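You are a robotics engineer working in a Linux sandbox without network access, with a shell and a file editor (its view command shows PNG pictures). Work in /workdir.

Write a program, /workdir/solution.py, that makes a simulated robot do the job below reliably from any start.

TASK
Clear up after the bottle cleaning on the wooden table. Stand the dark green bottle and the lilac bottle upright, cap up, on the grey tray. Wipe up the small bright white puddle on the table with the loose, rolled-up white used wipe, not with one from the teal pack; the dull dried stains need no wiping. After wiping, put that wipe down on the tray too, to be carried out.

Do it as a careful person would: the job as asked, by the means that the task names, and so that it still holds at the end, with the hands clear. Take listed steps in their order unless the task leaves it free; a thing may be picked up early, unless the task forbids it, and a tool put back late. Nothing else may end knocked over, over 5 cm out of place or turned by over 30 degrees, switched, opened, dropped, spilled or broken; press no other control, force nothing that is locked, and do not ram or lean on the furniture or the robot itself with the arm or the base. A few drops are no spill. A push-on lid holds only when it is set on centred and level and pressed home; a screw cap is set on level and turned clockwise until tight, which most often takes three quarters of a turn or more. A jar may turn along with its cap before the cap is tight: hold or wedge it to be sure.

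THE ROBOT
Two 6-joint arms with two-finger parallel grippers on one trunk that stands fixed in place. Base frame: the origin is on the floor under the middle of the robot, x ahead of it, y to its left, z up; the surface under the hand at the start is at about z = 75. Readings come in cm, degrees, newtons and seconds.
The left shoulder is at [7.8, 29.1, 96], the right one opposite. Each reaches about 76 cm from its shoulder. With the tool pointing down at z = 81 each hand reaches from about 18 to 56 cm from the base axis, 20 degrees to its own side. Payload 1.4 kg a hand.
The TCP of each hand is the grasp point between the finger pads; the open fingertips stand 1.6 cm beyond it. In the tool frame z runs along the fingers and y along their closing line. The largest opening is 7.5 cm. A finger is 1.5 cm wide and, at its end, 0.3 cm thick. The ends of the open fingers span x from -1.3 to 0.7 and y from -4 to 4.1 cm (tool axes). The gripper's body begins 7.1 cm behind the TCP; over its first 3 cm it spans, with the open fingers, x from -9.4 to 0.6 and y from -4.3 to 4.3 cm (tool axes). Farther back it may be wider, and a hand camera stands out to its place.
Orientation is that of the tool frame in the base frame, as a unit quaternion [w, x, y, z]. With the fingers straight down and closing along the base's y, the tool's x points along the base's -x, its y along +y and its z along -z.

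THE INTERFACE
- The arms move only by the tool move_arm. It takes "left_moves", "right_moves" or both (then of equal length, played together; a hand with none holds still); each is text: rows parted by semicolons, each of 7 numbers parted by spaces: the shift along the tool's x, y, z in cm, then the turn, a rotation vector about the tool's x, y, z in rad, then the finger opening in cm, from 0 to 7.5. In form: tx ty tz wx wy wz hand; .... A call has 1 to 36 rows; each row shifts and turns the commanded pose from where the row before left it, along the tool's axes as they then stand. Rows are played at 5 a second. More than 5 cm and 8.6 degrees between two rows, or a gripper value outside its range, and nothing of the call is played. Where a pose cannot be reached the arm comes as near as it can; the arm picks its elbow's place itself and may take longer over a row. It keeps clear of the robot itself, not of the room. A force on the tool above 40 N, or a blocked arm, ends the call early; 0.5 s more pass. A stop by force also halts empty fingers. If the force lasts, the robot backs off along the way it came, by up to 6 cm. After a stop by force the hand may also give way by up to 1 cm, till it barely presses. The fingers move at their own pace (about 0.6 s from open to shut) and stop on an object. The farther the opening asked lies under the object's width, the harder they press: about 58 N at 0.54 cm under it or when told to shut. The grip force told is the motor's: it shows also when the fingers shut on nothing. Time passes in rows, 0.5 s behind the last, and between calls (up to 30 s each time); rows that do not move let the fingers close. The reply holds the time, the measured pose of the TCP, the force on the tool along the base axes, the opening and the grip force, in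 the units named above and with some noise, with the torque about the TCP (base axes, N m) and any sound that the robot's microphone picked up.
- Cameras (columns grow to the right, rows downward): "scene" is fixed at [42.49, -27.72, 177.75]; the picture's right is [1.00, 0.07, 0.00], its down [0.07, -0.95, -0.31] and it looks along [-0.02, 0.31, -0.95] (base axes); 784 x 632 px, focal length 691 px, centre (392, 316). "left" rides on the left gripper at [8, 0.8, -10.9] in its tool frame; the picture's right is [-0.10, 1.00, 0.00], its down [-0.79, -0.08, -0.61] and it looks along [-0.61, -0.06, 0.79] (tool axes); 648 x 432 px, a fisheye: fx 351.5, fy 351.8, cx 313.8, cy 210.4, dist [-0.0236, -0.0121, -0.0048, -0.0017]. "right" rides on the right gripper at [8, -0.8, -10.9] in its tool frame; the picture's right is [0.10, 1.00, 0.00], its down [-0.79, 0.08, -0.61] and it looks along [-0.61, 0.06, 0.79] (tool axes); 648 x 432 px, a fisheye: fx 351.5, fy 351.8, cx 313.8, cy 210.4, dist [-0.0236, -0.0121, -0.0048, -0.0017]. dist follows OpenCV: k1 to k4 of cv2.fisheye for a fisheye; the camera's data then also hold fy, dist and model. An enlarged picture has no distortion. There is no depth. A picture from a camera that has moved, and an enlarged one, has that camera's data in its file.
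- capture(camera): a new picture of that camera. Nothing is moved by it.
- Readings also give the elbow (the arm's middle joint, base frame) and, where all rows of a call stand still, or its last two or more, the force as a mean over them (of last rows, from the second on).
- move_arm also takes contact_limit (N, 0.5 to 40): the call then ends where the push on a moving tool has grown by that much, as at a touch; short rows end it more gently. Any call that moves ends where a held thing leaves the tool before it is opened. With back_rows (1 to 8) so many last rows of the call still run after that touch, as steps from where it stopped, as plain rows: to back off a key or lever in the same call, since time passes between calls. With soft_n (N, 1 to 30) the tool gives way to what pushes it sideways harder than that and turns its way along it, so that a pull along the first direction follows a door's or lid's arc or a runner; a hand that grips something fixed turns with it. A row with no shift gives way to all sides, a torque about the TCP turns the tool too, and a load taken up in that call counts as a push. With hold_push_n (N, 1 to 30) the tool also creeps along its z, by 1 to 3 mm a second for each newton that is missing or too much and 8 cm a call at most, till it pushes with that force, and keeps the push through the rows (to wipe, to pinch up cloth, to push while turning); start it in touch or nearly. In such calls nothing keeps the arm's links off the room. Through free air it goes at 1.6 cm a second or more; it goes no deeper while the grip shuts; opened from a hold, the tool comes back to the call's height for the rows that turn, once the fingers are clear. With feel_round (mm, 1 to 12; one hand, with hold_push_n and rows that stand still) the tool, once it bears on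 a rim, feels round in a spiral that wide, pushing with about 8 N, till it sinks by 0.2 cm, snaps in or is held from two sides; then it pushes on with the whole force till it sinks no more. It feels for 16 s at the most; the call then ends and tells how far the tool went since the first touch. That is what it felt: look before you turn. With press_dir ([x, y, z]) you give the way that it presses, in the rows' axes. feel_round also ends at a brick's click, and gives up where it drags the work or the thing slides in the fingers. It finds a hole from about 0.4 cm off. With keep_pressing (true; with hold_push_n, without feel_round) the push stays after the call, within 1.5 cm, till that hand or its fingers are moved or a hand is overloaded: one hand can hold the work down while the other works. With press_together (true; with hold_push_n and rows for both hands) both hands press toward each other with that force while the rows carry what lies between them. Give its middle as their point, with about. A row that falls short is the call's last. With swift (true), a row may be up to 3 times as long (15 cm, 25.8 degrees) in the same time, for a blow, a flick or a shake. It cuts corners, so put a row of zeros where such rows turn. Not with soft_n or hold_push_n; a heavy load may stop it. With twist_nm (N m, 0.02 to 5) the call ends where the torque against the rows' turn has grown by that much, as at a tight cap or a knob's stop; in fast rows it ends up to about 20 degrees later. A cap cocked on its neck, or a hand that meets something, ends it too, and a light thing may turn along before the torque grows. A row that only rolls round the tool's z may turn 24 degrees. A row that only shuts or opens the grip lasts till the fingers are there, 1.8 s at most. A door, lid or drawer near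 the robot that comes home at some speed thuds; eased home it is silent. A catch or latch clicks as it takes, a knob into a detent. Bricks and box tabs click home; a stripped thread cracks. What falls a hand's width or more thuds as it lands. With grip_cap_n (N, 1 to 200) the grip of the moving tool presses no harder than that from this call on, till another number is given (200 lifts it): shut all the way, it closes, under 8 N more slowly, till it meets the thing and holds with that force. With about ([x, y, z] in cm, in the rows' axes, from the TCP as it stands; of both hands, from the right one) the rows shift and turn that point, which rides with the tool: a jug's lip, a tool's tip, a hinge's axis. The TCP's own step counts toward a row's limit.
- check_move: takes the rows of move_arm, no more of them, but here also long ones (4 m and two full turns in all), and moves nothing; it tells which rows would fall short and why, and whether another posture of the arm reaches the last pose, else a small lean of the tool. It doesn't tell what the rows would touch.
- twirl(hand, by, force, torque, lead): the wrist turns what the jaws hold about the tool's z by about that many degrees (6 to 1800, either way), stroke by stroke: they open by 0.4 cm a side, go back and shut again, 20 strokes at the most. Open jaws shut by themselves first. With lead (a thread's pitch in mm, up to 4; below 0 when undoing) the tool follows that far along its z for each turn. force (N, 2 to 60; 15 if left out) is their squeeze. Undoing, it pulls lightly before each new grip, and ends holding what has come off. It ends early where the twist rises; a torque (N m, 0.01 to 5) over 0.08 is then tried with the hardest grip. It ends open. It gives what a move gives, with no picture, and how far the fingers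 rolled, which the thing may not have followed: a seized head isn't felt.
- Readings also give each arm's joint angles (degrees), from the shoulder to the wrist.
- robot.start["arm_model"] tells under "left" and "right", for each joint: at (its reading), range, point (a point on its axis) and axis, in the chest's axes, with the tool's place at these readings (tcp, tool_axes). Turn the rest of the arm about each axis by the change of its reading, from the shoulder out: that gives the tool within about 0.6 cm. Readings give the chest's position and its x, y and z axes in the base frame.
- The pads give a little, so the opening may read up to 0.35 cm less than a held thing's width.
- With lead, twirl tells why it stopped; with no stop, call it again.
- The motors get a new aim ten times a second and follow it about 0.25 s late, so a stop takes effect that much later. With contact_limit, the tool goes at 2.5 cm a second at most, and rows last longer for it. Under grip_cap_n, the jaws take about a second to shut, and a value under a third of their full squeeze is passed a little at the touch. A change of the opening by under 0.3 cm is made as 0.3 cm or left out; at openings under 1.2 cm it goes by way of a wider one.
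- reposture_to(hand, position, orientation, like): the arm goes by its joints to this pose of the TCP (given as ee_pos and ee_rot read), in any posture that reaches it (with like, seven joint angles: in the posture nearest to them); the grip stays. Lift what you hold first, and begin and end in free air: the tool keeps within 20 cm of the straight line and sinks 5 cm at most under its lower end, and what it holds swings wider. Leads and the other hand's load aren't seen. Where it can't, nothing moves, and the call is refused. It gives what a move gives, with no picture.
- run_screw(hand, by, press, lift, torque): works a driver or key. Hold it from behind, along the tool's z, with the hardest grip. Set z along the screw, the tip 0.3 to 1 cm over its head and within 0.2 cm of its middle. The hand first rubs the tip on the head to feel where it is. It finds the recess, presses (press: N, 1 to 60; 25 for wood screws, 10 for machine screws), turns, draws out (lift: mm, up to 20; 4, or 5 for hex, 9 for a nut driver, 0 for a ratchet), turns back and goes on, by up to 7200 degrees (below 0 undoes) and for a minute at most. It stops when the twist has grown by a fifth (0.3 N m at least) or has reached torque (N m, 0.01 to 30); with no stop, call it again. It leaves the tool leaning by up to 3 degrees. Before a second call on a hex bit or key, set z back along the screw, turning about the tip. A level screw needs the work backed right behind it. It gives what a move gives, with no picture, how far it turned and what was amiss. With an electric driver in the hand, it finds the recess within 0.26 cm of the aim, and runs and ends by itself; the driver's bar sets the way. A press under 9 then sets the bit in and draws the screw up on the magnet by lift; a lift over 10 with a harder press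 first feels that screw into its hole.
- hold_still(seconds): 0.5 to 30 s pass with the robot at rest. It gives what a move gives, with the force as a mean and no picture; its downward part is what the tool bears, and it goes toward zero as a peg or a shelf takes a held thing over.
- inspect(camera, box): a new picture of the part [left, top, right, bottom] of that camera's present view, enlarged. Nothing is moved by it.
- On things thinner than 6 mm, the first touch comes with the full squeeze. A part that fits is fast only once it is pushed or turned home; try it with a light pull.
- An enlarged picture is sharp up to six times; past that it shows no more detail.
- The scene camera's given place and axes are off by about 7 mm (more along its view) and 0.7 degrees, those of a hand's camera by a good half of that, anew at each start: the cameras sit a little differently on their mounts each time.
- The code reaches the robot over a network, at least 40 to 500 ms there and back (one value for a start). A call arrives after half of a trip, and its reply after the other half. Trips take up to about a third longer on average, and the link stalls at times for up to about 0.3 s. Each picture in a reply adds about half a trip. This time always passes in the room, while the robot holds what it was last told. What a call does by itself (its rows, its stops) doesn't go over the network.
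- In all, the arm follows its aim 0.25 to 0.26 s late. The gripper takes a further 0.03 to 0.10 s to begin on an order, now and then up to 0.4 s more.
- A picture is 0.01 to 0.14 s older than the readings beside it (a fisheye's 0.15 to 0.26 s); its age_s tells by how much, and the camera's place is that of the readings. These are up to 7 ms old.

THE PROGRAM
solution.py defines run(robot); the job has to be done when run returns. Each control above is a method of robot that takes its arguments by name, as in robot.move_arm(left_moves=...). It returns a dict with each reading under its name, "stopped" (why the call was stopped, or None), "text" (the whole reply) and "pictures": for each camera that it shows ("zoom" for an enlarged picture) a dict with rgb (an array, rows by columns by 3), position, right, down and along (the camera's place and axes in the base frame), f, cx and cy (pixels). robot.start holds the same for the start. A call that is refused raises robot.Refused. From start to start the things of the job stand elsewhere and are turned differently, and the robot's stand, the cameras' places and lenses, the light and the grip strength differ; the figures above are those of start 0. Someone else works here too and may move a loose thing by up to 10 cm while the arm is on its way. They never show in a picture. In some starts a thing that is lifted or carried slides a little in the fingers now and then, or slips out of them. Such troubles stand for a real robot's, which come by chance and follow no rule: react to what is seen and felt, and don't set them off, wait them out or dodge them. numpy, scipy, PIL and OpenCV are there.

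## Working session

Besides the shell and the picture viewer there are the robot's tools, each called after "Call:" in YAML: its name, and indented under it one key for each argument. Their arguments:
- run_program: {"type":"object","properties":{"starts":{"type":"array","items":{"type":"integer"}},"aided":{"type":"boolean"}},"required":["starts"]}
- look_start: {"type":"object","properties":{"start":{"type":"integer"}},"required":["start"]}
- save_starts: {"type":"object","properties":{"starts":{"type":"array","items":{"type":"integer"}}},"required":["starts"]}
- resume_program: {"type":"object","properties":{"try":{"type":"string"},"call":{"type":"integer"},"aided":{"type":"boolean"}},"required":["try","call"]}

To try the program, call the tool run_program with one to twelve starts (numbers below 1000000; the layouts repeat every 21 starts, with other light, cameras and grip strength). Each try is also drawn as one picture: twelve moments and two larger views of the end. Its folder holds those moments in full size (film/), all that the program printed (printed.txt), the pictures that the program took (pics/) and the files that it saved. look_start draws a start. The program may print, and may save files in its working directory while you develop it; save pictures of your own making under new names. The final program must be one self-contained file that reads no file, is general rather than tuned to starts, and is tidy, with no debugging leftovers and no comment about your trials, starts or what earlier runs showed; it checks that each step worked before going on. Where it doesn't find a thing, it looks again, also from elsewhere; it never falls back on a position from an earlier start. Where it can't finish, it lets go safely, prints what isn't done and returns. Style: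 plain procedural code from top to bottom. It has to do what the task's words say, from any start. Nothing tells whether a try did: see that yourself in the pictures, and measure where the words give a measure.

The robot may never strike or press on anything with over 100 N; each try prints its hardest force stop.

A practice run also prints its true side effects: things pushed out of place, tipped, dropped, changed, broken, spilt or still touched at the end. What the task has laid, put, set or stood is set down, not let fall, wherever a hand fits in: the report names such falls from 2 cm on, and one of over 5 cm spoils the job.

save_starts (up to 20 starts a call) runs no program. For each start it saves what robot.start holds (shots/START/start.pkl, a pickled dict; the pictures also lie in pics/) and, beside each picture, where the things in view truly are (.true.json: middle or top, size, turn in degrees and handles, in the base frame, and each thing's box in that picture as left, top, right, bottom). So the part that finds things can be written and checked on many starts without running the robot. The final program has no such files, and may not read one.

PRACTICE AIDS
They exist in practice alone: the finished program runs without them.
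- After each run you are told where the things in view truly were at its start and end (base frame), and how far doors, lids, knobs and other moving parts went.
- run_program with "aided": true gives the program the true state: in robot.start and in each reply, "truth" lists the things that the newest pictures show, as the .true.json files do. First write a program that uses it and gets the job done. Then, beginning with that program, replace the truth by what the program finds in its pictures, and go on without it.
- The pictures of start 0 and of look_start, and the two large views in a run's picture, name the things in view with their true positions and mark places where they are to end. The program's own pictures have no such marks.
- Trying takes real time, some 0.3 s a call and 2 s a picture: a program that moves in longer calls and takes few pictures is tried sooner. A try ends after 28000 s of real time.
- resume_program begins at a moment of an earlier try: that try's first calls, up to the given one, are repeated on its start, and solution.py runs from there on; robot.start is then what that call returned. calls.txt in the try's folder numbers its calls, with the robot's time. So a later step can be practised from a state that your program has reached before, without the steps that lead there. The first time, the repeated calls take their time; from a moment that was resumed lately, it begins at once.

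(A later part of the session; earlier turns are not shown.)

```bash
cd /workdir && ls && ls dev && wc -l src/*.py solution.py && cat dev/build.sh
```

```text
dev
log.txt
pics
runs
shots
solution.py
src
start0
base.py
build.sh
cal.pkl
cam.py
e1.py
e2.py
ed.py
film.py
held.py
lib.py
log.py
m0.png
m1.png
m2.png
m3.png
mont.py
nowipe.py
reg.py
slip.py
src_v015
src_v016
sum.py
t.png
t1.py
t10.py
t11.py
t12.py
t13.py
t14.py
t15.py
t16.py
t17.py
t18.py
t19.py
t2.png
t2.py
t20.py
t21.py
t22.py
t23.py
t24.py
t25.py
t26.py
t3.py
t4.py
t5.py
t6.py
t7.py
t8.py
t9.py
tile.py
views.pkl
x1.py
x2.py
x3.py
   432 src/1_geo.py
   406 src/2_see.py
   379 src/3_plan.py
   499 src/4_act.py
  1716 solution.py
  3432 total
#!/bin/bash
cd /workdir; cat src/[1-9]_*.py "$@" > solution.py
```

```bash
cd /workdir && cat src/1_geo.py src/3_plan.py
```

```text
"""Clear up after the bottle cleaning.

Both bottles are stood on the tray, the puddle is wiped up with the used wipe,
and the wipe is laid on the tray.

All places are in the frame in which the scene camera sees the table. An arm is
calibrated against that frame by matching the wood grain in the pictures of its
hand camera. Lengths are in cm, angles in degrees, poses are 4 x 4 matrices.
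"""
import itertools

import cv2
import numpy as np
from scipy.optimize import least_squares, minimize
from scipy.spatial import cKDTree
from scipy.spatial.transform import Rotation

# The robot
SIDE = {"left": 1.0, "right": -1.0}
UPPER_ARM, FOREARM, FOREARM_BEND, WRIST_LINK = 26.4, 25.22, 13.74, 7.39
WRIST_IN_TOOL = np.array([-4.42, 0.0, -16.63])
JOINT_LOW = np.array([-60.0, -45.0, 33.0, -85.0, 15.0, -114.0])
JOINT_HIGH = np.array([100.0, 110.0, 160.0, 86.0, 165.0, 114.0])
JOINT_RESERVE = np.array([10.0, 6.0, 6.0, 1.8, 8.0, 3.5])
STAND_CORNER = np.array([16.5, 45.0, 88.0])
FINGERTIPS = np.array([[0.6, -3.9, 1.6], [0.6, 3.9, 1.6]])
OPEN, WIPE_OPENING = 7.5, 5.0
APPROACH, CARRY, TIP_LIFT = 11.0, 7.0, 0.7
WIPE_GRIP, WIPING_PUSH, TOUCH = 30.0, 3.0, 25.0
NO_LOAD = np.zeros((0, 4))
PARKED = np.array([-35.0, -10.0, 100.0, 85.0, 90.0, 0.0])
HOME = np.array([10.0, 5.0, 90.0, 80.0, 90.0, 0.0])
LOOKOUTS = np.array([
    [0, 10, 85, 85, 90, 0], [15, 20, 75, 85, 90, -75], [20, 20, 75, 85, 90, 80],
    [25, 40, 50, 75, 112, 20], [10, 38, 55, 65, 90, 0], [0, 25, 70, 80, 72, 0],
    [35, 15, 80, 85, 90, 60], [55, 25, 70, 80, 90, 0], [-10, 25, 70, 85, 90, 40],
], float)

# The things. A profile lists height, half thickness and half width.
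TABLE = 75.0
TRAY_HALF = np.array([21.5, 16.0])
TRAY_FLOOR, TRAY_RIM = TABLE + 0.4, TABLE + 2.2
BOTTLES = {
    "green": {
        "profile": np.array([[0, 1.7, 2.55], [0.5, 1.9, 2.88], [9.3, 2.0, 3.02], [10.5, 1.85, 2.8],
                             [13.7, 1.3, 1.85], [16.3, 1.1, 1.5], [16.65, 1.05, 1.35]]),
        "cap": 13.9, "holds": (7.5, 9.0)},
    "lilac": {
        "profile": np.array([[0, 1.55, 2.75], [0.5, 1.85, 3.12], [6.0, 1.85, 3.12], [12.0, 1.8, 3.0],
                             [14.85, 1.75, 2.82], [15.5, 1.55, 2.65]]),
        "cap": 12.5, "holds": (8.0, 10.0, 11.0)},
}
LACKS = {"green": "the green bottle does not stand on the tray", "lilac": "the lilac bottle does not stand on the tray",
         "puddle": "the puddle is not wiped up", "wipe": "the wipe does not lie on the tray"}
SEARCH_PLACES = np.array([[40, 28, 80], [52, 35, 80], [32, 15, 77], [55, 12, 80], [35, -10, 80], [48, -12, 80]], float)
TRIES = 6
# Gap to other things and leans from a lying bottle's axis that a grasp may have, from best to worst.
GRASP_DEMANDS = [(3.0, (57, 63, 70)), (1.5, (57, 63, 70, 78)), (1.5, (-75, -65, 85)), (0.3, (-75, -65, 63, 70, 78))]
STANDING_LEANS = (-45, -30, -15, 0, 15, 25, 35, 45, 55, 65)
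SHIFTING_LEANS = (-108, -90, -72, -57, 57, 72, 90, 108, 122)
MIDDLE = np.array([0.0, 0.0, 8.0])
X, Y, Z = np.eye(3)


class Trouble(Exception):
    """A step did not work out."""


# ---------------------------------------------------------------- geometry

def turn(vector):
    """Rotation matrix of a rotation vector in degrees."""
    return cv2.Rodrigues(np.radians(np.asarray(vector, float)))[0]


def turn_of(matrix):
    """Rotation vector in degrees of a rotation matrix or a pose."""
    return Rotation.from_matrix(matrix[:3, :3]).as_rotvec(degrees=True)


def pose(position=(0, 0, 0), rotation=np.eye(3)):
    matrix = np.eye(4)
    matrix[:3, :3], matrix[:3, 3] = rotation, position
    return matrix


def invert(matrix):
    return pose(-matrix[:3, 3] @ matrix[:3, :3], matrix[:3, :3].T)


def apply(matrix, points):
    return np.asarray(points, float) @ matrix[:3, :3].T + matrix[:3, 3]


def shifted(matrix, by):
    return pose(matrix[:3, 3] + by, matrix[:3, :3])


def nudged(matrix, step):
    """The pose shifted by step[:3] and turned on the spot by step[3:]."""
    return pose(matrix[:3, 3] + step[:3], turn(step[3:]) @ matrix[:3, :3])


def difference(start, end):
    """The step that nudges one pose into the other."""
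    return np.concatenate([end[:3, 3] - start[:3, 3], turn_of(end[:3, :3] @ start[:3, :3].T)])


def heading(vector):
    return np.degrees(np.arctan2(vector[1], vector[0]))


def angle_between(a, b):
    return np.degrees(np.arccos(np.clip(a @ b, -1, 1)))


# -------------------------------------------------------------- kinematics

def shoulder(hand):
    return np.array([6.0, 30.0 * SIDE[hand], 96.0])


def forward(hand, q):
    """Nominal tool pose, and the places of elbow, wrist, hand joint and its motor."""
    side = SIDE[hand]
    plane = turn(-side * q[0] * Z)
    pitches = np.radians([q[1], q[1] + q[2] - FOREARM_BEND])
    links = np.outer(np.sin(pitches), plane[:, 0]) + np.outer(np.cos(pitches), Z)
    elbow = shoulder(hand) + 2.0 * plane[:, 0] + UPPER_ARM * links[0]
    wrist = elbow + FOREARM * links[1]
    pitched = plane @ turn((q[1] + q[2] + q[3]) * Y)
    joint = wrist + WRIST_LINK * pitched[:, 2]
    axes = pitched @ turn(-side * (q[4] - 90) * X) @ turn(-side * q[5] * Z)
    return (pose(joint - axes @ WRIST_IN_TOOL, axes),
            np.array([elbow, wrist, joint, joint - 4.0 * pitched[:, 0]]))


def backward(hand, tool):
    """Nominal joint angles of a tool pose; if it is too far off, the arm points at it."""
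    side = SIDE[hand]
    joint = apply(tool, WRIST_IN_TOOL) - shoulder(hand)
    swing = heading(joint)
    axes = turn(-swing * Z) @ tool[:3, :3]
    pitch = np.arctan2(axes[0, 2], axes[2, 2]) % (2 * np.pi)
    out = np.hypot(joint[0], joint[1]) - 2.0 - WRIST_LINK * np.sin(pitch)
    up = joint[2] - WRIST_LINK * np.cos(pitch)
    cosine = np.clip((out ** 2 + up ** 2 - UPPER_ARM ** 2 - FOREARM ** 2) / (2 * UPPER_ARM * FOREARM), -1, 0.994)
    bend = np.arccos(cosine)
    q2 = np.degrees(np.arctan2(out, up) - np.arctan2(FOREARM * np.sin(bend), UPPER_ARM + FOREARM * cosine))
    q3 = np.degrees(bend) + FOREARM_BEND
    q5 = 90 + side * np.degrees(np.arcsin(np.clip(axes[1, 2], -1, 1)))
    q6 = -side * np.degrees(np.arctan2(axes[1, 0], axes[1, 1]))
    return np.array([-side * swing, q2, q3, np.degrees(pitch) - q2 - q3, q5, q6])


def read_joints(reading, hand):
    return np.delete(np.array(reading[hand + "_joint angles"], float), 2)


def new_arm(start, hand):
    """The model of an arm, as yet uncalibrated."""
    mount = invert(forward(hand, read_joints(start, hand))[0]) @ given_pose(start["pictures"][hand])
    return {"hand": hand, "base": pose(), "offsets": np.zeros(6), "mount": mount, "lens": mount,
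            "tool_from_lens": invert(mount), "sightings": [], "tried": [], "grip": OPEN, "load": NO_LOAD}


def lens_pose(arm, q):
    return arm["base"] @ forward(arm["hand"], q + arm["offsets"])[0] @ arm["lens"]


def tool_pose(arm, q):
    return lens_pose(arm, q) @ arm["tool_from_lens"]


def solve_joints(arm, tool):
    nominal = invert(arm["base"]) @ tool @ invert(arm["lens"] @ arm["tool_from_lens"])
    return backward(arm["hand"], nominal) - arm["offsets"]


def joints_for(arm, tool):
    """Joint readings that truly bring the tool to a pose, or None if that is not comfortably in reach."""
    q = solve_joints(arm, tool)
    return q if np.all((q > JOINT_LOW) & (q < JOINT_HIGH)) else None


def joints_near(arm, tool):
    """Joint readings for a pose with the joints' reserve used up, or None if they miss it by much."""
    q = np.clip(solve_joints(arm, tool), JOINT_LOW - JOINT_RESERVE, JOINT_HIGH + JOINT_RESERVE)
    miss = difference(tool_pose(arm, q), tool)
    return q if np.linalg.norm(miss[:3]) < 1.2 and np.linalg.norm(miss[3:]) < 8 else None


def hand_spheres(opening):
    """Spheres (x, y, z, radius) in the tool's frame that cover the hand; the first four are the fingertips."""
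    finger = np.array([[0.4, 0.2, 1.4, 0.2], [-1.1, 0.2, 1.4, 0.2],
                       [0.1, 0.5, -0.5, 0.55], [-2.4, 0.5, -0.5, 0.55],
                       [-0.3, 0.9, -2.6, 0.9], [-2.0, 0.9, -2.6, 0.9], [-3.7, 0.9, -2.8, 0.9],
                       [-1.0, 2.0, -5.3, 1.7], [-3.6, 2.0, -5.3, 1.7], [-6.0, 2.0, -5.6, 1.7],
                       [-8.2, 2.6, -6.6, 1.4]]) + [0, opening / 2, 0, 0]
    fingers = np.stack([finger, finger * [1, -1, 1, 1]], 1).reshape(-1, 4)
    palm = [[x, y, -8.0, 2.2] for x in (-1.4, -4.4, -7.4) for y in (-3.0, 0.0, 3.0)]
    rest = [[-4.4, 0, -12.0, 3.8], [8.7, 0, -11.8, 2.4], [5.0, 0, -11.5, 1.2], [2.0, 0, -11.5, 1.2]]
    return np.vstack([fingers, palm, rest])


def arm_spheres(arm, q, opening):
    """Spheres (x, y, z, radius) that cover the hand and the arm."""
    hand = hand_spheres(opening)
    elbow, wrist, joint, motor = apply(arm["base"], forward(arm["hand"], q + arm["offsets"])[1])
    links = np.vstack([joint, motor, np.linspace(wrist, elbow, 6), np.linspace(elbow, shoulder(arm["hand"]), 5)[1:-1]])
    return np.vstack([np.column_stack([apply(tool_pose(arm, q), hand[:, :3]), hand[:, 3]]),
                      np.column_stack([links, np.full(len(links), 4.6)])])


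# ----------------------------------------------------------------- cameras

def given_pose(picture):
    axes = np.array([picture["right"], picture["down"], picture["along"]]).T
    return pose(picture["position"], Rotation.from_matrix(axes).as_matrix())


def fisheye_gain(picture, angle):
    return 1 + sum(k * angle ** (2 * n + 2) for n, k in enumerate(picture["dist"]))


def project(picture, points):
    """Pixels at which a picture shows points."""
    seen = apply(invert(picture["pose"]), points)
    if "dist" in picture:
        off = np.hypot(seen[..., 0], seen[..., 1]) + 1e-9
        angle = np.minimum(np.arctan2(off, seen[..., 2]), 1.3)
        scale = angle * fisheye_gain(picture, angle) / off
    else:
        scale = 1 / np.maximum(seen[..., 2], 1e-3)
    return seen[..., :2] * scale[..., None] * picture["f"] + [picture["cx"], picture["cy"]]


def on_plane(picture, pixels, height):
    """Points at a given height that a picture shows at these pixels."""
    flat = (np.asarray(pixels, float) - [picture["cx"], picture["cy"]]) / picture["f"]
    if "dist" in picture:
        off = np.linalg.norm(flat, axis=-1, keepdims=True) + 1e-9
        angle = off
        for _ in range(8):
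            angle = off / fisheye_gain(picture, angle)
        flat = flat * np.tan(angle) / off
    rays = np.concatenate([flat, np.ones_like(flat[..., :1])], -1) @ picture["pose"][:3, :3].T
    eye = picture["pose"][:3, 3]
    return eye + rays * (height - eye[2]) / np.minimum(rays[..., 2:], -1e-3)


def sample(picture, layer, points, smooth=True):
    """Values of a layer of the picture at a 2-d array of points; zero outside the picture."""
    pixels = project(picture, points).astype(np.float32)
    return cv2.remap(layer, pixels[..., 0], pixels[..., 1],
                     cv2.INTER_LINEAR if smooth else cv2.INTER_NEAREST)


def silhouette(picture, points):
    """Mask of the convex outline of points in a picture."""
    pixels = np.clip(project(picture, points), -3000, 3000)
    mask = np.zeros(picture["rgb"].shape[:2], np.uint8)
    return cv2.fillConvexPoly(mask, cv2.convexHull((pixels * 16).astype(np.int32)), 1, shift=4)


def hand_picture(picture, arm, q, opening):
    """A hand camera's picture with its pose, and a mask of what the gripper leaves clear."""
    picture = dict(picture, pose=lens_pose(arm, q))
    edges = [(1.7, -1.4, 0.4), (-2.5, -4.6, 1.9), (-4.8, -7.2, 3.4), (-6.0, -9.5, 4.5)]
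    parts = [[(x, side * (opening / 2 + y), z) for z, back, thick in edges for x in (0.7, back) for y in (-0.1, thick)]
             for side in (-1, 1)]
    parts.append([(x, y, z) for x in (0.7, -9.5) for y in range(-8, 9, 2) for z in (-5.7, -10.0)])
    hidden = np.max([silhouette(picture, apply(tool_pose(arm, q), part)) for part in parts], 0)
    return dict(picture, clear=1 - cv2.dilate(hidden, np.ones((7, 7), np.uint8)))


def scene_picture(picture, spheres):
    """A scene camera's picture with its pose, and a mask of what the arms leave clear."""
    picture = dict(picture, pose=given_pose(picture), clear=np.ones(picture["rgb"].shape[:2], np.uint8))
    depths = apply(invert(picture["pose"]), spheres[:, :3])[:, 2]
    for (u, v), radius, depth in zip(project(picture, spheres[:, :3]), spheres[:, 3], depths):
        if depth > 10:
            cv2.circle(picture["clear"], (int(u), int(v)), int((1.15 * radius + 0.7) * picture["f"] / depth), 0, -1)
    return picture


def colours(rgb):
    """Brightness and tints of a picture, and masks of the colours that matter on this table."""
    red, green, blue = np.moveaxis(cv2.GaussianBlur(rgb.astype(np.float32), (0, 0), 0.8), -1, 0)
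    redness, blueness = np.log((red + 8) / (green + 8)), np.log((blue + 8) / (green + 8))
    bright = np.maximum(red, green)
    lilac = (redness > 0.13) & (redness < 0.5) & (blueness > -0.06) & (redness + blueness > 0.17)
    neutral = (redness > -0.13) & (redness < 0.2) & (blueness < 0.09) & (blueness > -0.27)
    return {
        "bright": bright, "redness": redness, "blueness": blueness, "lilac": lilac,
        "green": (redness < -0.06) & (blueness < -0.17) & (redness + blueness < -0.36),
        "wood": (redness > 0.17) & (blueness < -0.62) & (redness - blueness > 1.05) & (bright > 22),
        "grey": neutral & ~lilac & (bright > 58),
    }


# ------------------------------------------------------------- calibration

CELL = 0.2
GRID = np.stack([*np.meshgrid(np.arange(10, 100, CELL), np.arange(-60, 70, CELL))], -1)
GRID = np.concatenate([GRID, np.full_like(GRID[..., :1], TABLE)], -1)


def grain(picture):
    """The wood grain of a picture laid flat on the table grid, and where it is seen."""
    wood = cv2.erode(colours(picture["rgb"])["wood"].astype(np.uint8), np.ones((5, 5), np.uint8))
    seen = sample(picture, wood, GRID, smooth=False).astype(np.float32)
    sight = GRID - picture["pose"][:3, 3]
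    sight /= np.linalg.norm(sight, axis=-1, keepdims=True)
    seen *= (sight @ picture["pose"][:3, 2] > 0.55) & (sight[..., 2] < -0.3)
    shade = np.log(picture["rgb"][..., :2].astype(np.float32).sum(-1) + 10)
    shade = sample(picture, cv2.GaussianBlur(shade, (0, 0), 0.7), GRID)

    def blur(layer, sigma):
        return cv2.GaussianBlur(layer * seen, (0, 0), sigma) / (cv2.GaussianBlur(seen, (0, 0), sigma) + 1e-6)

    detail = blur(shade, 0.9) - blur(shade, 3.5)
    return (detail / np.sqrt(blur(detail ** 2, 6) + 0.004 ** 2) * seen).astype(np.float32), seen


def match_patches(reference, picture, reach, half=18):
    """Table places of grain patches, their shifts to the reference, and how firm each shift is."""
    detail, seen = grain(picture)
    edge = half + reach
    matches = []
    for i, j in itertools.product(*(range(edge, size - edge, 14) for size in detail.shape)):
        patch = np.s_[i - half:i + half, j - half:j + half]
        if seen[patch].mean() < 0.5 or reference[1][patch].mean() < 0.4:
            continue
        area = reference[0][i - edge:i + edge, j - edge:j + edge]
        energy = np.maximum(cv2.matchTemplate(area ** 2, seen[patch], cv2.TM_CCORR), 0) + 20
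< truncated lines 337-494 >
..."""
    return np.sum((2 * (q - JOINT_LOW) / (JOINT_HIGH - JOINT_LOW) - 1) ** 4)


def crowding(arm, things, stations, opening, least, load=NO_LOAD):
    """Cost of the tightest gap and joint reserve at these tool poses; infinite if either is too small."""
    gap, reserve = 6.0, 10.0
    for tool in stations:
        q = joints_for(arm, tool)
        if q is None:
            return np.inf
        gap = min(gap, room(arm, things, q, opening, load)[0])
        reserve = min(reserve, *(q - JOINT_LOW), *(JOINT_HIGH - q), (q - JOINT_LOW)[2] / 2)
        if gap < least:
            return np.inf
    return (6 - gap) ** 2 / 8 + (10 - reserve) ** 2 / 80


def cheapest(candidates, further_cost):
    """(total cost, choice) for the best of the (cost, choice) pairs once a further cost is added."""
    best = (np.inf, None)
    for cost, choice in sorted(candidates, key=lambda candidate: candidate[0]):
        if cost >= best[0]:
            break
        best = min(best, (cost + further_cost(choice), choice), key=lambda candidate: candidate[0])
    return best


def backed(tool, distance=APPROACH):
    return tool @ pose(-distance * Z)


def lifted(arm, tool, height=4.5, slant=0.15):
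    """The pose above this one and a little nearer to the shoulder."""
    inward = (shoulder(arm["hand"]) - tool[:3, 3]) * [1, 1, 0]
    return shifted(tool, height * (Z + slant * inward / np.linalg.norm(inward)))


def tip_height(tool, opening):
    """Height of the lowest point of the fingers."""
    fingers = hand_spheres(opening)[:22]
    return (apply(tool, fingers[:, :3])[:, 2] - fingers[:, 3]).min()


def route(arm, things, start, end, opening, load):
    """Joint waypoints for the lowest way between two postures that keeps clear of everything, or None.

    A load goes high enough to clear the tray's rim even if it slides a little in the fingers.
    """
    def raised(q, angle):
        return np.clip(q + angle * np.array([0, -1.0, 0, 0.5, 0, 0]), JOINT_LOW - 2, JOINT_HIGH + 2)

    def tightest(qs):
        return np.min([room(arm, things, q, opening, load) for q in qs], 0)

    wanted = np.minimum([3.0, CARRY - 1 if len(load) else 2.5], tightest([start, end]) - 0.5)
    angles = sorted(itertools.product((0, 5, 10, 16, 22, 28, 35), repeat=2), key=lambda pair: (max(pair), sum(pair)))
    ways = [[start, raised(start, first), raised(end, last), end] for first, last in angles]
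    ways += [[*way[:2], np.r_[(start[0] + end[0]) / 2, HOME[1:5], (start[5] + end[5]) / 2], *way[2:]] for way in ways]
    best, least_lack = None, max(wanted[0] - 0.8, 0.5)
    for way in ways:
        lack = max(wanted - tightest(interpolate(arm["hand"], way, 2.0)))
        if lack < 0:
            return way[1:]
        if lack < least_lack:
            best, least_lack = way[1:], lack
    return best


def swing_to(arm, places):
    """How far the arm swings inward about its shoulder to point at places."""
    return -SIDE[arm["hand"]] * heading((places - shoulder(arm["hand"])).T)


def lookout(arm, target, aside):
    """A high posture in which the hand camera sees a place, swung aside by so many degrees."""
    swing = swing_to(arm, target) + aside

    def cost(q):
        seen = apply(invert(lens_pose(arm, q)), target)
        return abs(heading([seen[2], -seen[1]]) - 15) / 8 + abs(np.linalg.norm(seen) - 32) / 6

    postures = [np.array([np.clip(swing, JOINT_LOW[0], JOINT_HIGH[0]), *angles, 90.0, 0.0])
                for angles in itertools.product(range(-12, 49, 12), range(45, 106, 15), range(-5, 86, 10))]
    return min((q for q in postures if tip_height(tool_pose(arm, q), OPEN) > TABLE + 23), key=cost)


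def tray_spots(tray, inset):
    """Places on the tray's floor, at least this far in from its edge."""
    xs, ys = (np.linspace(inset - half, half - inset, 1 + int((half - inset) / 1.3)) for half in TRAY_HALF)
    return apply(tray, [(x, y, TRAY_FLOOR) for x in xs for y in ys])


def spot_costs(arm, world, name, spots):
    """Costs of places on the tray for a bottle.

    The corner nearest the arm is left to the wipe, and no bottle should have to be carried over the other.
    """
    corner = spots[np.linalg.norm(spots - shoulder(arm["hand"]), axis=1).argmin()]
    swings = swing_to(arm, spots)
    costs = (0.3 * np.maximum(9.5 - depth_in_tray(world["tray"], spots), 0)
             + 0.07 * np.maximum(17 - np.linalg.norm(spots - corner, axis=1), 0) ** 2)
    for other in world["bottles"].keys() - {name}:
        foot = world["bottles"][other][:3, 3]
        costs += 0.4 * np.maximum(13 - np.linalg.norm(spots - foot, axis=1), 0)
        if is_on_tray(world, other):
            costs += 0.15 * np.clip(swings - swing_to(arm, foot) + 12, 0, 15)
        else:
            costs += 0.1 * (swings.max() - swings)
    return costs


def plan_standing(arm, world, name, grasp, least):
    """(cost, tool pose) for standing a bottle on the tray."""
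    things, load = obstacles(world, name), bottle_load(name, grasp)
    spots = tray_spots(world["tray"], 7.5)
    costs = spot_costs(arm, world, name, spots)
    candidates = []
    for yaw in range(0, 360, 15):
        upright = pose(rotation=turn(yaw * Z)) @ grasp
        for spot, cost in zip(spots, costs):
            q = joints_for(arm, shifted(upright, spot))
            if q is not None:
                candidates.append((cost + strain(q), shifted(upright, spot)))

    def tightness(tool):
        hand = hand_spheres(OPEN)[4:]
        if (apply(tool, hand[:, :3])[:, 2] - hand[:, 3]).min() < TRAY_FLOOR + 1.5:
            return np.inf
        return (crowding(arm, things, [tool, lifted(arm, tool, CARRY), shifted(tool, -2 * Z)], OPEN, least / 2, load) / 2
                + crowding(arm, things, [tool, backed(tool, APPROACH / 2), backed(tool)], OPEN, least))

    return cheapest(candidates, tightness)


def grasp_pose(world, bottle, grasp):
    """Where the tool goes for a grasp; round a lying bottle the fingertips go right down."""
    tool = bottle @ grasp
    if is_standing(bottle):
        return tool
    floor = min(ground(world["tray"], tool[:3, 3]), TRAY_FLOOR)
    return shifted(tool, (max(floor + 0.2, apply(bottle, MIDDLE)[2] - 2.0) - tip_height(tool, OPEN)) * Z)


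def squared(grasp):
    """A grasp after the closing fingers have centred the bottle and laid its axis between their faces."""
    closing = grasp[:3, 1] * [1, 1, 0]
    closing /= np.linalg.norm(closing)
    return pose(grasp[:3, 3] - (grasp[:3, 3] @ closing) * closing,
                turn(np.degrees(np.cross(grasp[:3, 1], closing))) @ grasp[:3, :3])


def way_in(arm, bottle, tool):
    """The pose from which the hand takes a last look at a bottle, and the one from which it goes straight in."""
    if is_standing(bottle):
        return backed(tool), backed(tool, APPROACH / 2)
    return lifted(arm, backed(tool, 5.5), 5.0, 0.6), backed(tool, 5.5)


def repeats(tool, tried):
    """How many of the tool poses tried before are much like this one."""
    steps = [difference(tool, other) for other in tried]
    return sum(np.linalg.norm(step[:3]) < 4 and np.linalg.norm(step[3:]) < 14 for step in steps)


def grasp_crowding(arm, world, things, bottle, grasp, least):
    """Crowding along the hand's way to a bottle and away with it."""
    tool = grasp_pose(world, bottle, grasp)
    return crowding(arm, things, [tool, *way_in(arm, bottle, tool), lifted(arm, tool, CARRY)], OPEN, least)


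def grasp_options(arm, world, name, least, lying_leans, most_roll):
    """(cost, tool pose in the bottle's frame) for grasps across a bottle's width that keep this gap to other things."""
    bottle, things, surface = world["bottles"][name], obstacles(world, name), bottle_cloud(name)
    leans = STANDING_LEANS if is_standing(bottle) else lying_leans
    rolls = (0,) if is_standing(bottle) else range(-most_roll, most_roll + 1, 3)
    options = []
    for spin, lean, hold in itertools.product((0, 180), leans, BOTTLES[name]["holds"]):
        candidates = []
        for roll in rolls:
            grasp = pose(hold * Z, turn((spin + roll) * Z) @ turn((180 - lean) * Y))
            tool = grasp_pose(world, bottle, grasp)
            in_hand = apply(invert(tool) @ bottle, surface)
            under_palm = in_hand[(in_hand[:, 0] > -10.5) & (in_hand[:, 0] < 1.5), 2]
            q = joints_for(arm, tool)
            if q is not None and tool[2, 2] < -0.3 and under_palm.min() > -5.0:
                cost = (roll / 8) ** 2 + 0.35 * abs(hold - 8) + 0.8 * repeats(tool, arm["tried"])
                candidates.append((strain(q) + cost, grasp))
        options.append(cheapest(candidates, lambda grasp: grasp_crowding(arm, world, things, bottle, grasp, least)))
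    return options


def plan_bottle_grasp(arm, world, name, least, lying_leans):
    """The tool's pose in the bottle's frame for a grasp with which the bottle can be stood on the tray, or None."""
    bottle = world["bottles"][name]
    return cheapest(grasp_options(arm, world, name, least, lying_leans, 15), lambda grasp: plan_standing(
        arm, world, name, invert(bottle) @ grasp_pose(world, bottle, grasp), least)[0])[1]


def handy_places(arm, world, name):
    """Poses on the free table in which a lying bottle can be taken so as to be stood up, the roomiest first."""
    things, places = obstacles(world, name), []
    for radius, swing in itertools.product((36, 42, 48), range(-35, 26, 10)):
        middle = shoulder(arm["hand"]) + radius * turn(swing * Z)[:, 0]
        place = resting(name, world["tray"], False, *middle[:2], swing + 80)
        points = apply(place, bottle_cloud(name))
        gap = things.query(points)[0].min()
        if world["puddle"]:
            gap = min(gap, cKDTree(world["puddle"]["places"]).query(points)[0].min())
        if gap > 3.5:
            places.append((gap, place))
    for _, place in sorted(places, key=lambda entry: -entry[0]):
        trial = dict(world, bottles={**world["bottles"], name: place})
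        if plan_bottle_grasp(arm, trial, name, *GRASP_DEMANDS[1]) is not None:
            yield place


def plan_shift(arm, world, name):
    """A grasp from above for a bottle that lies awkwardly and a handier place for it, or None."""
    bottle, things = world["bottles"][name], obstacles(world, name)
    options = [option for option in grasp_options(arm, world, name, 0.5, SHIFTING_LEANS, 21) if option[0] < np.inf]
    if is_standing(bottle) or not options:
        return None
    for place in handy_places(arm, world, name):
        def tightness(grasp):
            tool = grasp_pose(world, place, grasp)
            return crowding(arm, things, [tool, lifted(arm, tool, CARRY), backed(tool, 7.0)], OPEN, 1.0)

        grasp = cheapest(options, tightness)[1]
        if grasp is not None:
            return grasp, place
    return None


def plan_bottle_move(arm, world, names):
    """The bottle that the hand can best get at, the grasp, and a place to lay it first if it can't be stood at once."""
    for (least, leans), name in itertools.product(GRASP_DEMANDS, names):
        grasp = plan_bottle_grasp(arm, world, name, least, leans)
        if grasp is not None:
            return name, grasp, None
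    for name in names:
        shift = plan_shift(arm, world, name)
        if shift:
            return name, *shift
    return None


def wipe_grasp_pose(world, wipe, grasp):
    """Where the tool goes to pinch the wipe, with the fingertips a little above what it lies on."""
    tool = pose(wipe["middle"], turn(wipe["yaw"] * Z)) @ grasp
    floor = ground(world["tray"], wipe["middle"])
    return shifted(tool, (floor + TIP_LIFT - tip_height(tool, WIPE_OPENING)) * Z)


def plan_wipe_grasp(arm, world):
    """The tool's pose in the wipe's frame for a pinch across the roll, or None."""
    things = obstacles(world, "wipe")
    candidates = []
    for spin, skew, pitch, roll, along in itertools.product(
            (0, 180), (0, -15, 15, -30, 30), (0, -12, 12, -25, 25, 38), (0, -12, 12), (0, -1.5, 1.5)):
        grasp = pose(along * X, turn((spin + skew) * Z) @ turn(roll * X) @ turn((180 - pitch) * Y))
        tool = wipe_grasp_pose(world, world["wipe"], grasp)
        q = joints_for(arm, tool)
        if q is not None:
            cost = abs(skew) / 15 + abs(pitch) / 12 + abs(roll) / 5 + abs(along) / 2 + 0.8 * repeats(tool, arm["tried"])
            candidates.append((strain(q) + cost, grasp))

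    def tightness(grasp):
        tool = wipe_grasp_pose(world, world["wipe"], grasp)
        return crowding(arm, things, [tool, backed(tool), lifted(arm, tool)], WIPE_OPENING, 0.6)

    return cheapest(candidates, tightness)[1]


def plan_wiping(arm, world, held, middle):
    """The tool's pose for wiping round a place, tilted as it was when it pinched the wipe, or None."""
    things = obstacles(world, "wipe")
    candidates = []
    for yaw in range(0, 360, 15):
        tool = pose([*middle[:2], 0], turn(yaw * Z) @ held[:3, :3])
        tool = shifted(tool, (TABLE + TIP_LIFT - tip_height(tool, 0.5)) * Z)
        q = joints_for(arm, tool)
        if q is not None:
            candidates.append((strain(q), tool))
    return cheapest(candidates, lambda tool: crowding(
        arm, things, strokes(tool, 0.75), 0.5, -1.0, arm["load"]))[1]


def strokes(tool, size):
    """Tool poses at the ends of side-to-side strokes in several lanes."""
    along = np.cross(tool[:3, 1], Z)
    along /= np.linalg.norm(along)
    corners = [(0, 1), (0, -1), (1, -1), (1, 1), (-1, 1), (-1, -1), (0, -1), (0, 1)]
    return [shifted(tool, size * (1.6 * lane * along + 5.5 * end * np.cross(Z, along))) for lane, end in corners]


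def plan_laying(arm, world, held):
    """The tool's pose for laying the wipe on the tray, or None."""
    things, spots = obstacles(world, "wipe"), tray_spots(world["tray"], 6.5)
    along = np.cross(held[:3, 1], Z)
    along /= np.linalg.norm(along)
    for pitches in ((0,), (-25, 25), (-45, 45)):
        candidates = []
        for yaw, roll, pitch in itertools.product(range(0, 360, 20), (0, -15, 15, -30, 30, -42, 42), pitches):
            tilt = turn(roll * along) @ turn(pitch * np.cross(Z, along))
            turned = pose(rotation=turn(yaw * Z) @ tilt @ held[:3, :3])
            turned = shifted(turned, (TIP_LIFT - tip_height(turned, 0.5)) * Z)
            ends = np.outer([-5.5, 5.5], turn(yaw * Z) @ along)
            depths = depth_in_tray(world["tray"], spots[:, None] + ends).min(1)
            for spot, depth in zip(spots[depths > 4], depths[depths > 4]):
                q = joints_for(arm, shifted(turned, spot))
                if q is not None:
                    candidates.append((strain(q) + (roll / 22) ** 2 + 0.4 * max(7 - depth, 0), shifted(turned, spot)))
        tool = cheapest(candidates, lambda tool: crowding(
            arm, things, [tool, lifted(arm, tool), backed(tool, 7), shifted(tool, -Z)], WIPE_OPENING, 1.0))[1]
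        if tool is not None:
            return tool
    return None
```

```bash
cd /workdir && sed -n 335,432p src/1_geo.py; sed -n 1,65p src/3_plan.py
```

```text
        area = reference[0][i - edge:i + edge, j - edge:j + edge]
        energy = np.maximum(cv2.matchTemplate(area ** 2, seen[patch], cv2.TM_CCORR), 0) + 20
        score = cv2.matchTemplate(area, detail[patch], cv2.TM_CCORR)
        score /= np.sqrt(energy * (detail[patch] ** 2).sum() + 1e-6)
        v, u = np.unravel_index(score.argmax(), score.shape)
        if score[v, u] < 0.35 or not (0 < u < 2 * reach and 0 < v < 2 * reach):
            continue
        near = score[v - 1:v + 2, u - 1:u + 2].astype(float)
        skew = (near[0, 2] + near[2, 0] - near[0, 0] - near[2, 2]) / 4
        curve = np.array([[2 * near[1, 1] - near[1, 0] - near[1, 2], skew],
                          [skew, 2 * near[1, 1] - near[0, 1] - near[2, 1]]])
        if np.linalg.det(curve) < 1e-6:
            continue
        slope = [(near[1, 2] - near[1, 0]) / 2, (near[2, 1] - near[0, 1]) / 2]
        shift = np.array([u, v]) - reach + np.clip(np.linalg.solve(curve, slope), -1, 1)
        firmness = np.linalg.cholesky(curve / np.trace(curve) + 0.05 * np.eye(2)).T
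        matches.append((GRID[patch][seen[patch] > 0].mean(0), shift * CELL, firmness))
    return [np.array(column) for column in zip(*matches)] if len(matches) >= 30 else None


def register(reference, picture):
    """True pose of a hand camera and its covariance, or None if too little grain matches."""
    step = np.zeros(6)
    prior = np.diag(np.array([1.5, 1.5, 1.0, 4.0, 4.0, 4.0]) ** -2)
    chance = np.random.default_rng(0)

    def moved(by):
        return dict(picture, pose=nudged(picture["pose"], by))

    def solve(weights):
        normal = np.einsum("n,nia,nib->ab", weights, slopes, slopes) / 0.15 ** 2 + prior
        pull = np.einsum("n,nia,ni->a", weights, slopes, shifts) / 0.15 ** 2 - prior @ step
        return np.linalg.solve(normal, pull), normal

    def agreement(change):
        return np.exp(-((slopes @ change - shifts) ** 2).sum(1) / tolerance ** 2)

    for reach, tolerance in ((26, 0.5), (8, 0.3), (4, 0.2)):
        matches = match_patches(reference, moved(step), reach)
        if matches is None:
            return None
        places, shifts, firmness = matches
        pixels = project(moved(step), places)
        slopes = firmness @ np.stack([(on_plane(moved(step + 0.01 * axis), pixels, TABLE) - places)[:, :2] / 0.01
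                                      for axis in np.eye(6)], -1)
        shifts = np.einsum("nij,nj->ni", firmness, shifts)
        guesses = [solve(1.0 * (chance.permutation(len(places)) < 4))[0] for _ in range(150)]
        change = max([np.zeros(6)] + guesses, key=lambda guess: agreement(guess).sum())
        for _ in range(6):
            change, normal = solve(agreement(change))
        support = agreement(change).sum()
        step = step + change
    if support < max(55, 0.65 * len(places)):
        return None
    return nudged(picture["pose"], step), np.linalg.inv(normal)


def fit_arm(arm):
    """Fit the arm's base, joint offsets and camera mount to all its registered pictures."""
    middle = pose([45, 0, TABLE])
    spread = np.array([1.5, 1.5, 0.7, 0.5, 0.5, 0.7, 1, 1, 1, 4, 4, 4, 2, 2, 2, 3, 3, 3])
    noise = np.diag(np.array([0.1, 0.1, 0.1, 0.15, 0.15, 0.15]) ** 2)
    whiteners = [np.linalg.inv(np.linalg.cholesky(4 * covariance + noise))
                 for _, _, covariance in arm["sightings"]]

    def misfit(x):
        arm["base"] = nudged(middle, x[:6]) @ invert(middle)
        arm["lens"] = nudged(pose(), x[6:12]) @ arm["mount"]
        arm["offsets"] = x[12:]
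        errors = [whitener @ difference(lens_pose(arm, q), lens)
                  for (q, lens, _), whitener in zip(arm["sightings"], whiteners)]
        return np.concatenate(errors + [x / spread])

    misfit(least_squares(misfit, np.zeros(18), loss="soft_l1", f_scale=2.0).x)


def fit_fingers(arm, pictures):
    """Find where the open fingertips, the dark shapes that stay put in all pictures, sit before the lens."""
    lightest = np.max([picture["rgb"][..., 0] for picture in pictures], 0)
    view = dict(pictures[0], pose=arm["mount"])
    tips = []
    for u, v in np.round(project(view, FINGERTIPS)).astype(int):
        window = lightest[v - 32:v + 45, u - 35:u + 35]
        dark = window < (np.percentile(window, 4) + np.percentile(window, 70)) / 2
        _, labels, stats, _ = cv2.connectedComponentsWithStats(dark.astype(np.uint8))
        if len(stats) < 2:
            return
        rows, columns = np.nonzero(labels == 1 + stats[1:, cv2.CC_STAT_AREA].argmax())
        tips.append([u - 35 + columns[rows < rows.min() + 3].mean(), v - 32 + rows.min()])

    def misfit(shift):
        seen = project(dict(view, pose=shifted(arm["mount"], shift)), FINGERTIPS)
        return np.concatenate([(seen - tips).ravel(), shift / 0.3])

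    found = least_squares(misfit, np.zeros(3))
    if found.cost < 25:
        arm["tool_from_lens"] = invert(shifted(arm["mount"], found.x))


# ---------------------------------------------------------------- planning

def interpolate(hand, waypoints, pace):
    """Joint angles along the waypoints, close enough for the tool to go `pace` cm or less a step."""
    fine = [waypoints[0]]
    for start, end in zip(waypoints, waypoints[1:]):
        fine += list(np.linspace(start, end, 2 + int(np.abs(end - start).max() / 3))[1:])
    poses = [forward(hand, q)[0] for q in fine]
    steps = np.array([difference(*pair) for pair in zip(poses, poses[1:])])
    lengths = np.maximum(np.linalg.norm(steps[:, :3], axis=1) / pace,
                         np.linalg.norm(steps[:, 3:], axis=1) / min(7.0, 3.0 * pace))
    marks = np.concatenate([[0], np.cumsum(lengths + 1e-9)])
    wanted = np.linspace(0, marks[-1], 2 + int(marks[-1]))
    return np.array([np.interp(wanted, marks, column) for column in np.array(fine).T]).T


def straight(arm, start, end):
    """Joint waypoints that take the tool along a straight line, or None if it leaves the arm's reach."""
    step = difference(start, end)
    count = 1 + int(max(np.linalg.norm(step[:3]) / 2, np.linalg.norm(step[3:]) / 5))
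    waypoints = [joints_near(arm, nudged(start, step * (n + 1) / count)) for n in range(count)]
    return None if any(q is None for q in waypoints) else waypoints


def obstacles(world, without=None):
    """Search tree of the points of all things but one."""
    level = shifted_grid(TRAY_RIM)[::5, ::5]
    clouds = [world["clutter"], level[np.abs(depth_in_tray(world["tray"], level) - 0.6) < 0.8]]
    for name, bottle in world["bottles"].items():
        if name != without:
            clouds.append(apply(bottle, bottle_cloud(name)))
    if world["wipe"] and without != "wipe":
        clouds.append(world["wipe"]["places"] + 0.8 * Z)
    return cKDTree(np.vstack(clouds))


def bottle_load(name, grasp):
    """Spheres in the tool's frame that cover a held bottle."""
    points = apply(invert(grasp), bottle_cloud(name, 7)[::2])
    return np.column_stack([points, np.zeros(len(points))])


def wipe_load(tool):
    """Spheres in the tool's frame that cover the wipe, picked up with the tool at this pose."""
    along = np.cross(tool[:3, 1], Z)
    points = np.outer(np.linspace(-4.5, 4.5, 5), along / np.linalg.norm(along)) - 0.6 * Z
    return np.column_stack([points @ tool[:3, :3], np.full(5, 1.4)])


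def room(arm, things, q, opening, load=NO_LOAD):
    """The gap from the arm and its load to the nearest thing, and that down to the table."""
    spheres = np.vstack([arm_spheres(arm, q, opening),
                         np.column_stack([apply(tool_pose(arm, q), load[:, :3]), load[:, 3]])])
    centres, radii = spheres[:, :3], spheres[:, 3]
    to_stand = np.linalg.norm(np.maximum(np.abs(apply(invert(arm["base"]), centres)) - STAND_CORNER, 0), axis=1)
    to_things = things.query(centres, distance_upper_bound=12)[0]
    return (np.minimum(to_things, to_stand) - radii).min(), (centres[:, 2] - radii).min() - TABLE


def strain(q):
    """Cost of a posture, which grows toward the ends of the joints' ranges."""
    return np.sum((2 * (q - JOINT_LOW) / (JOINT_HIGH - JOINT_LOW) - 1) ** 4)
```

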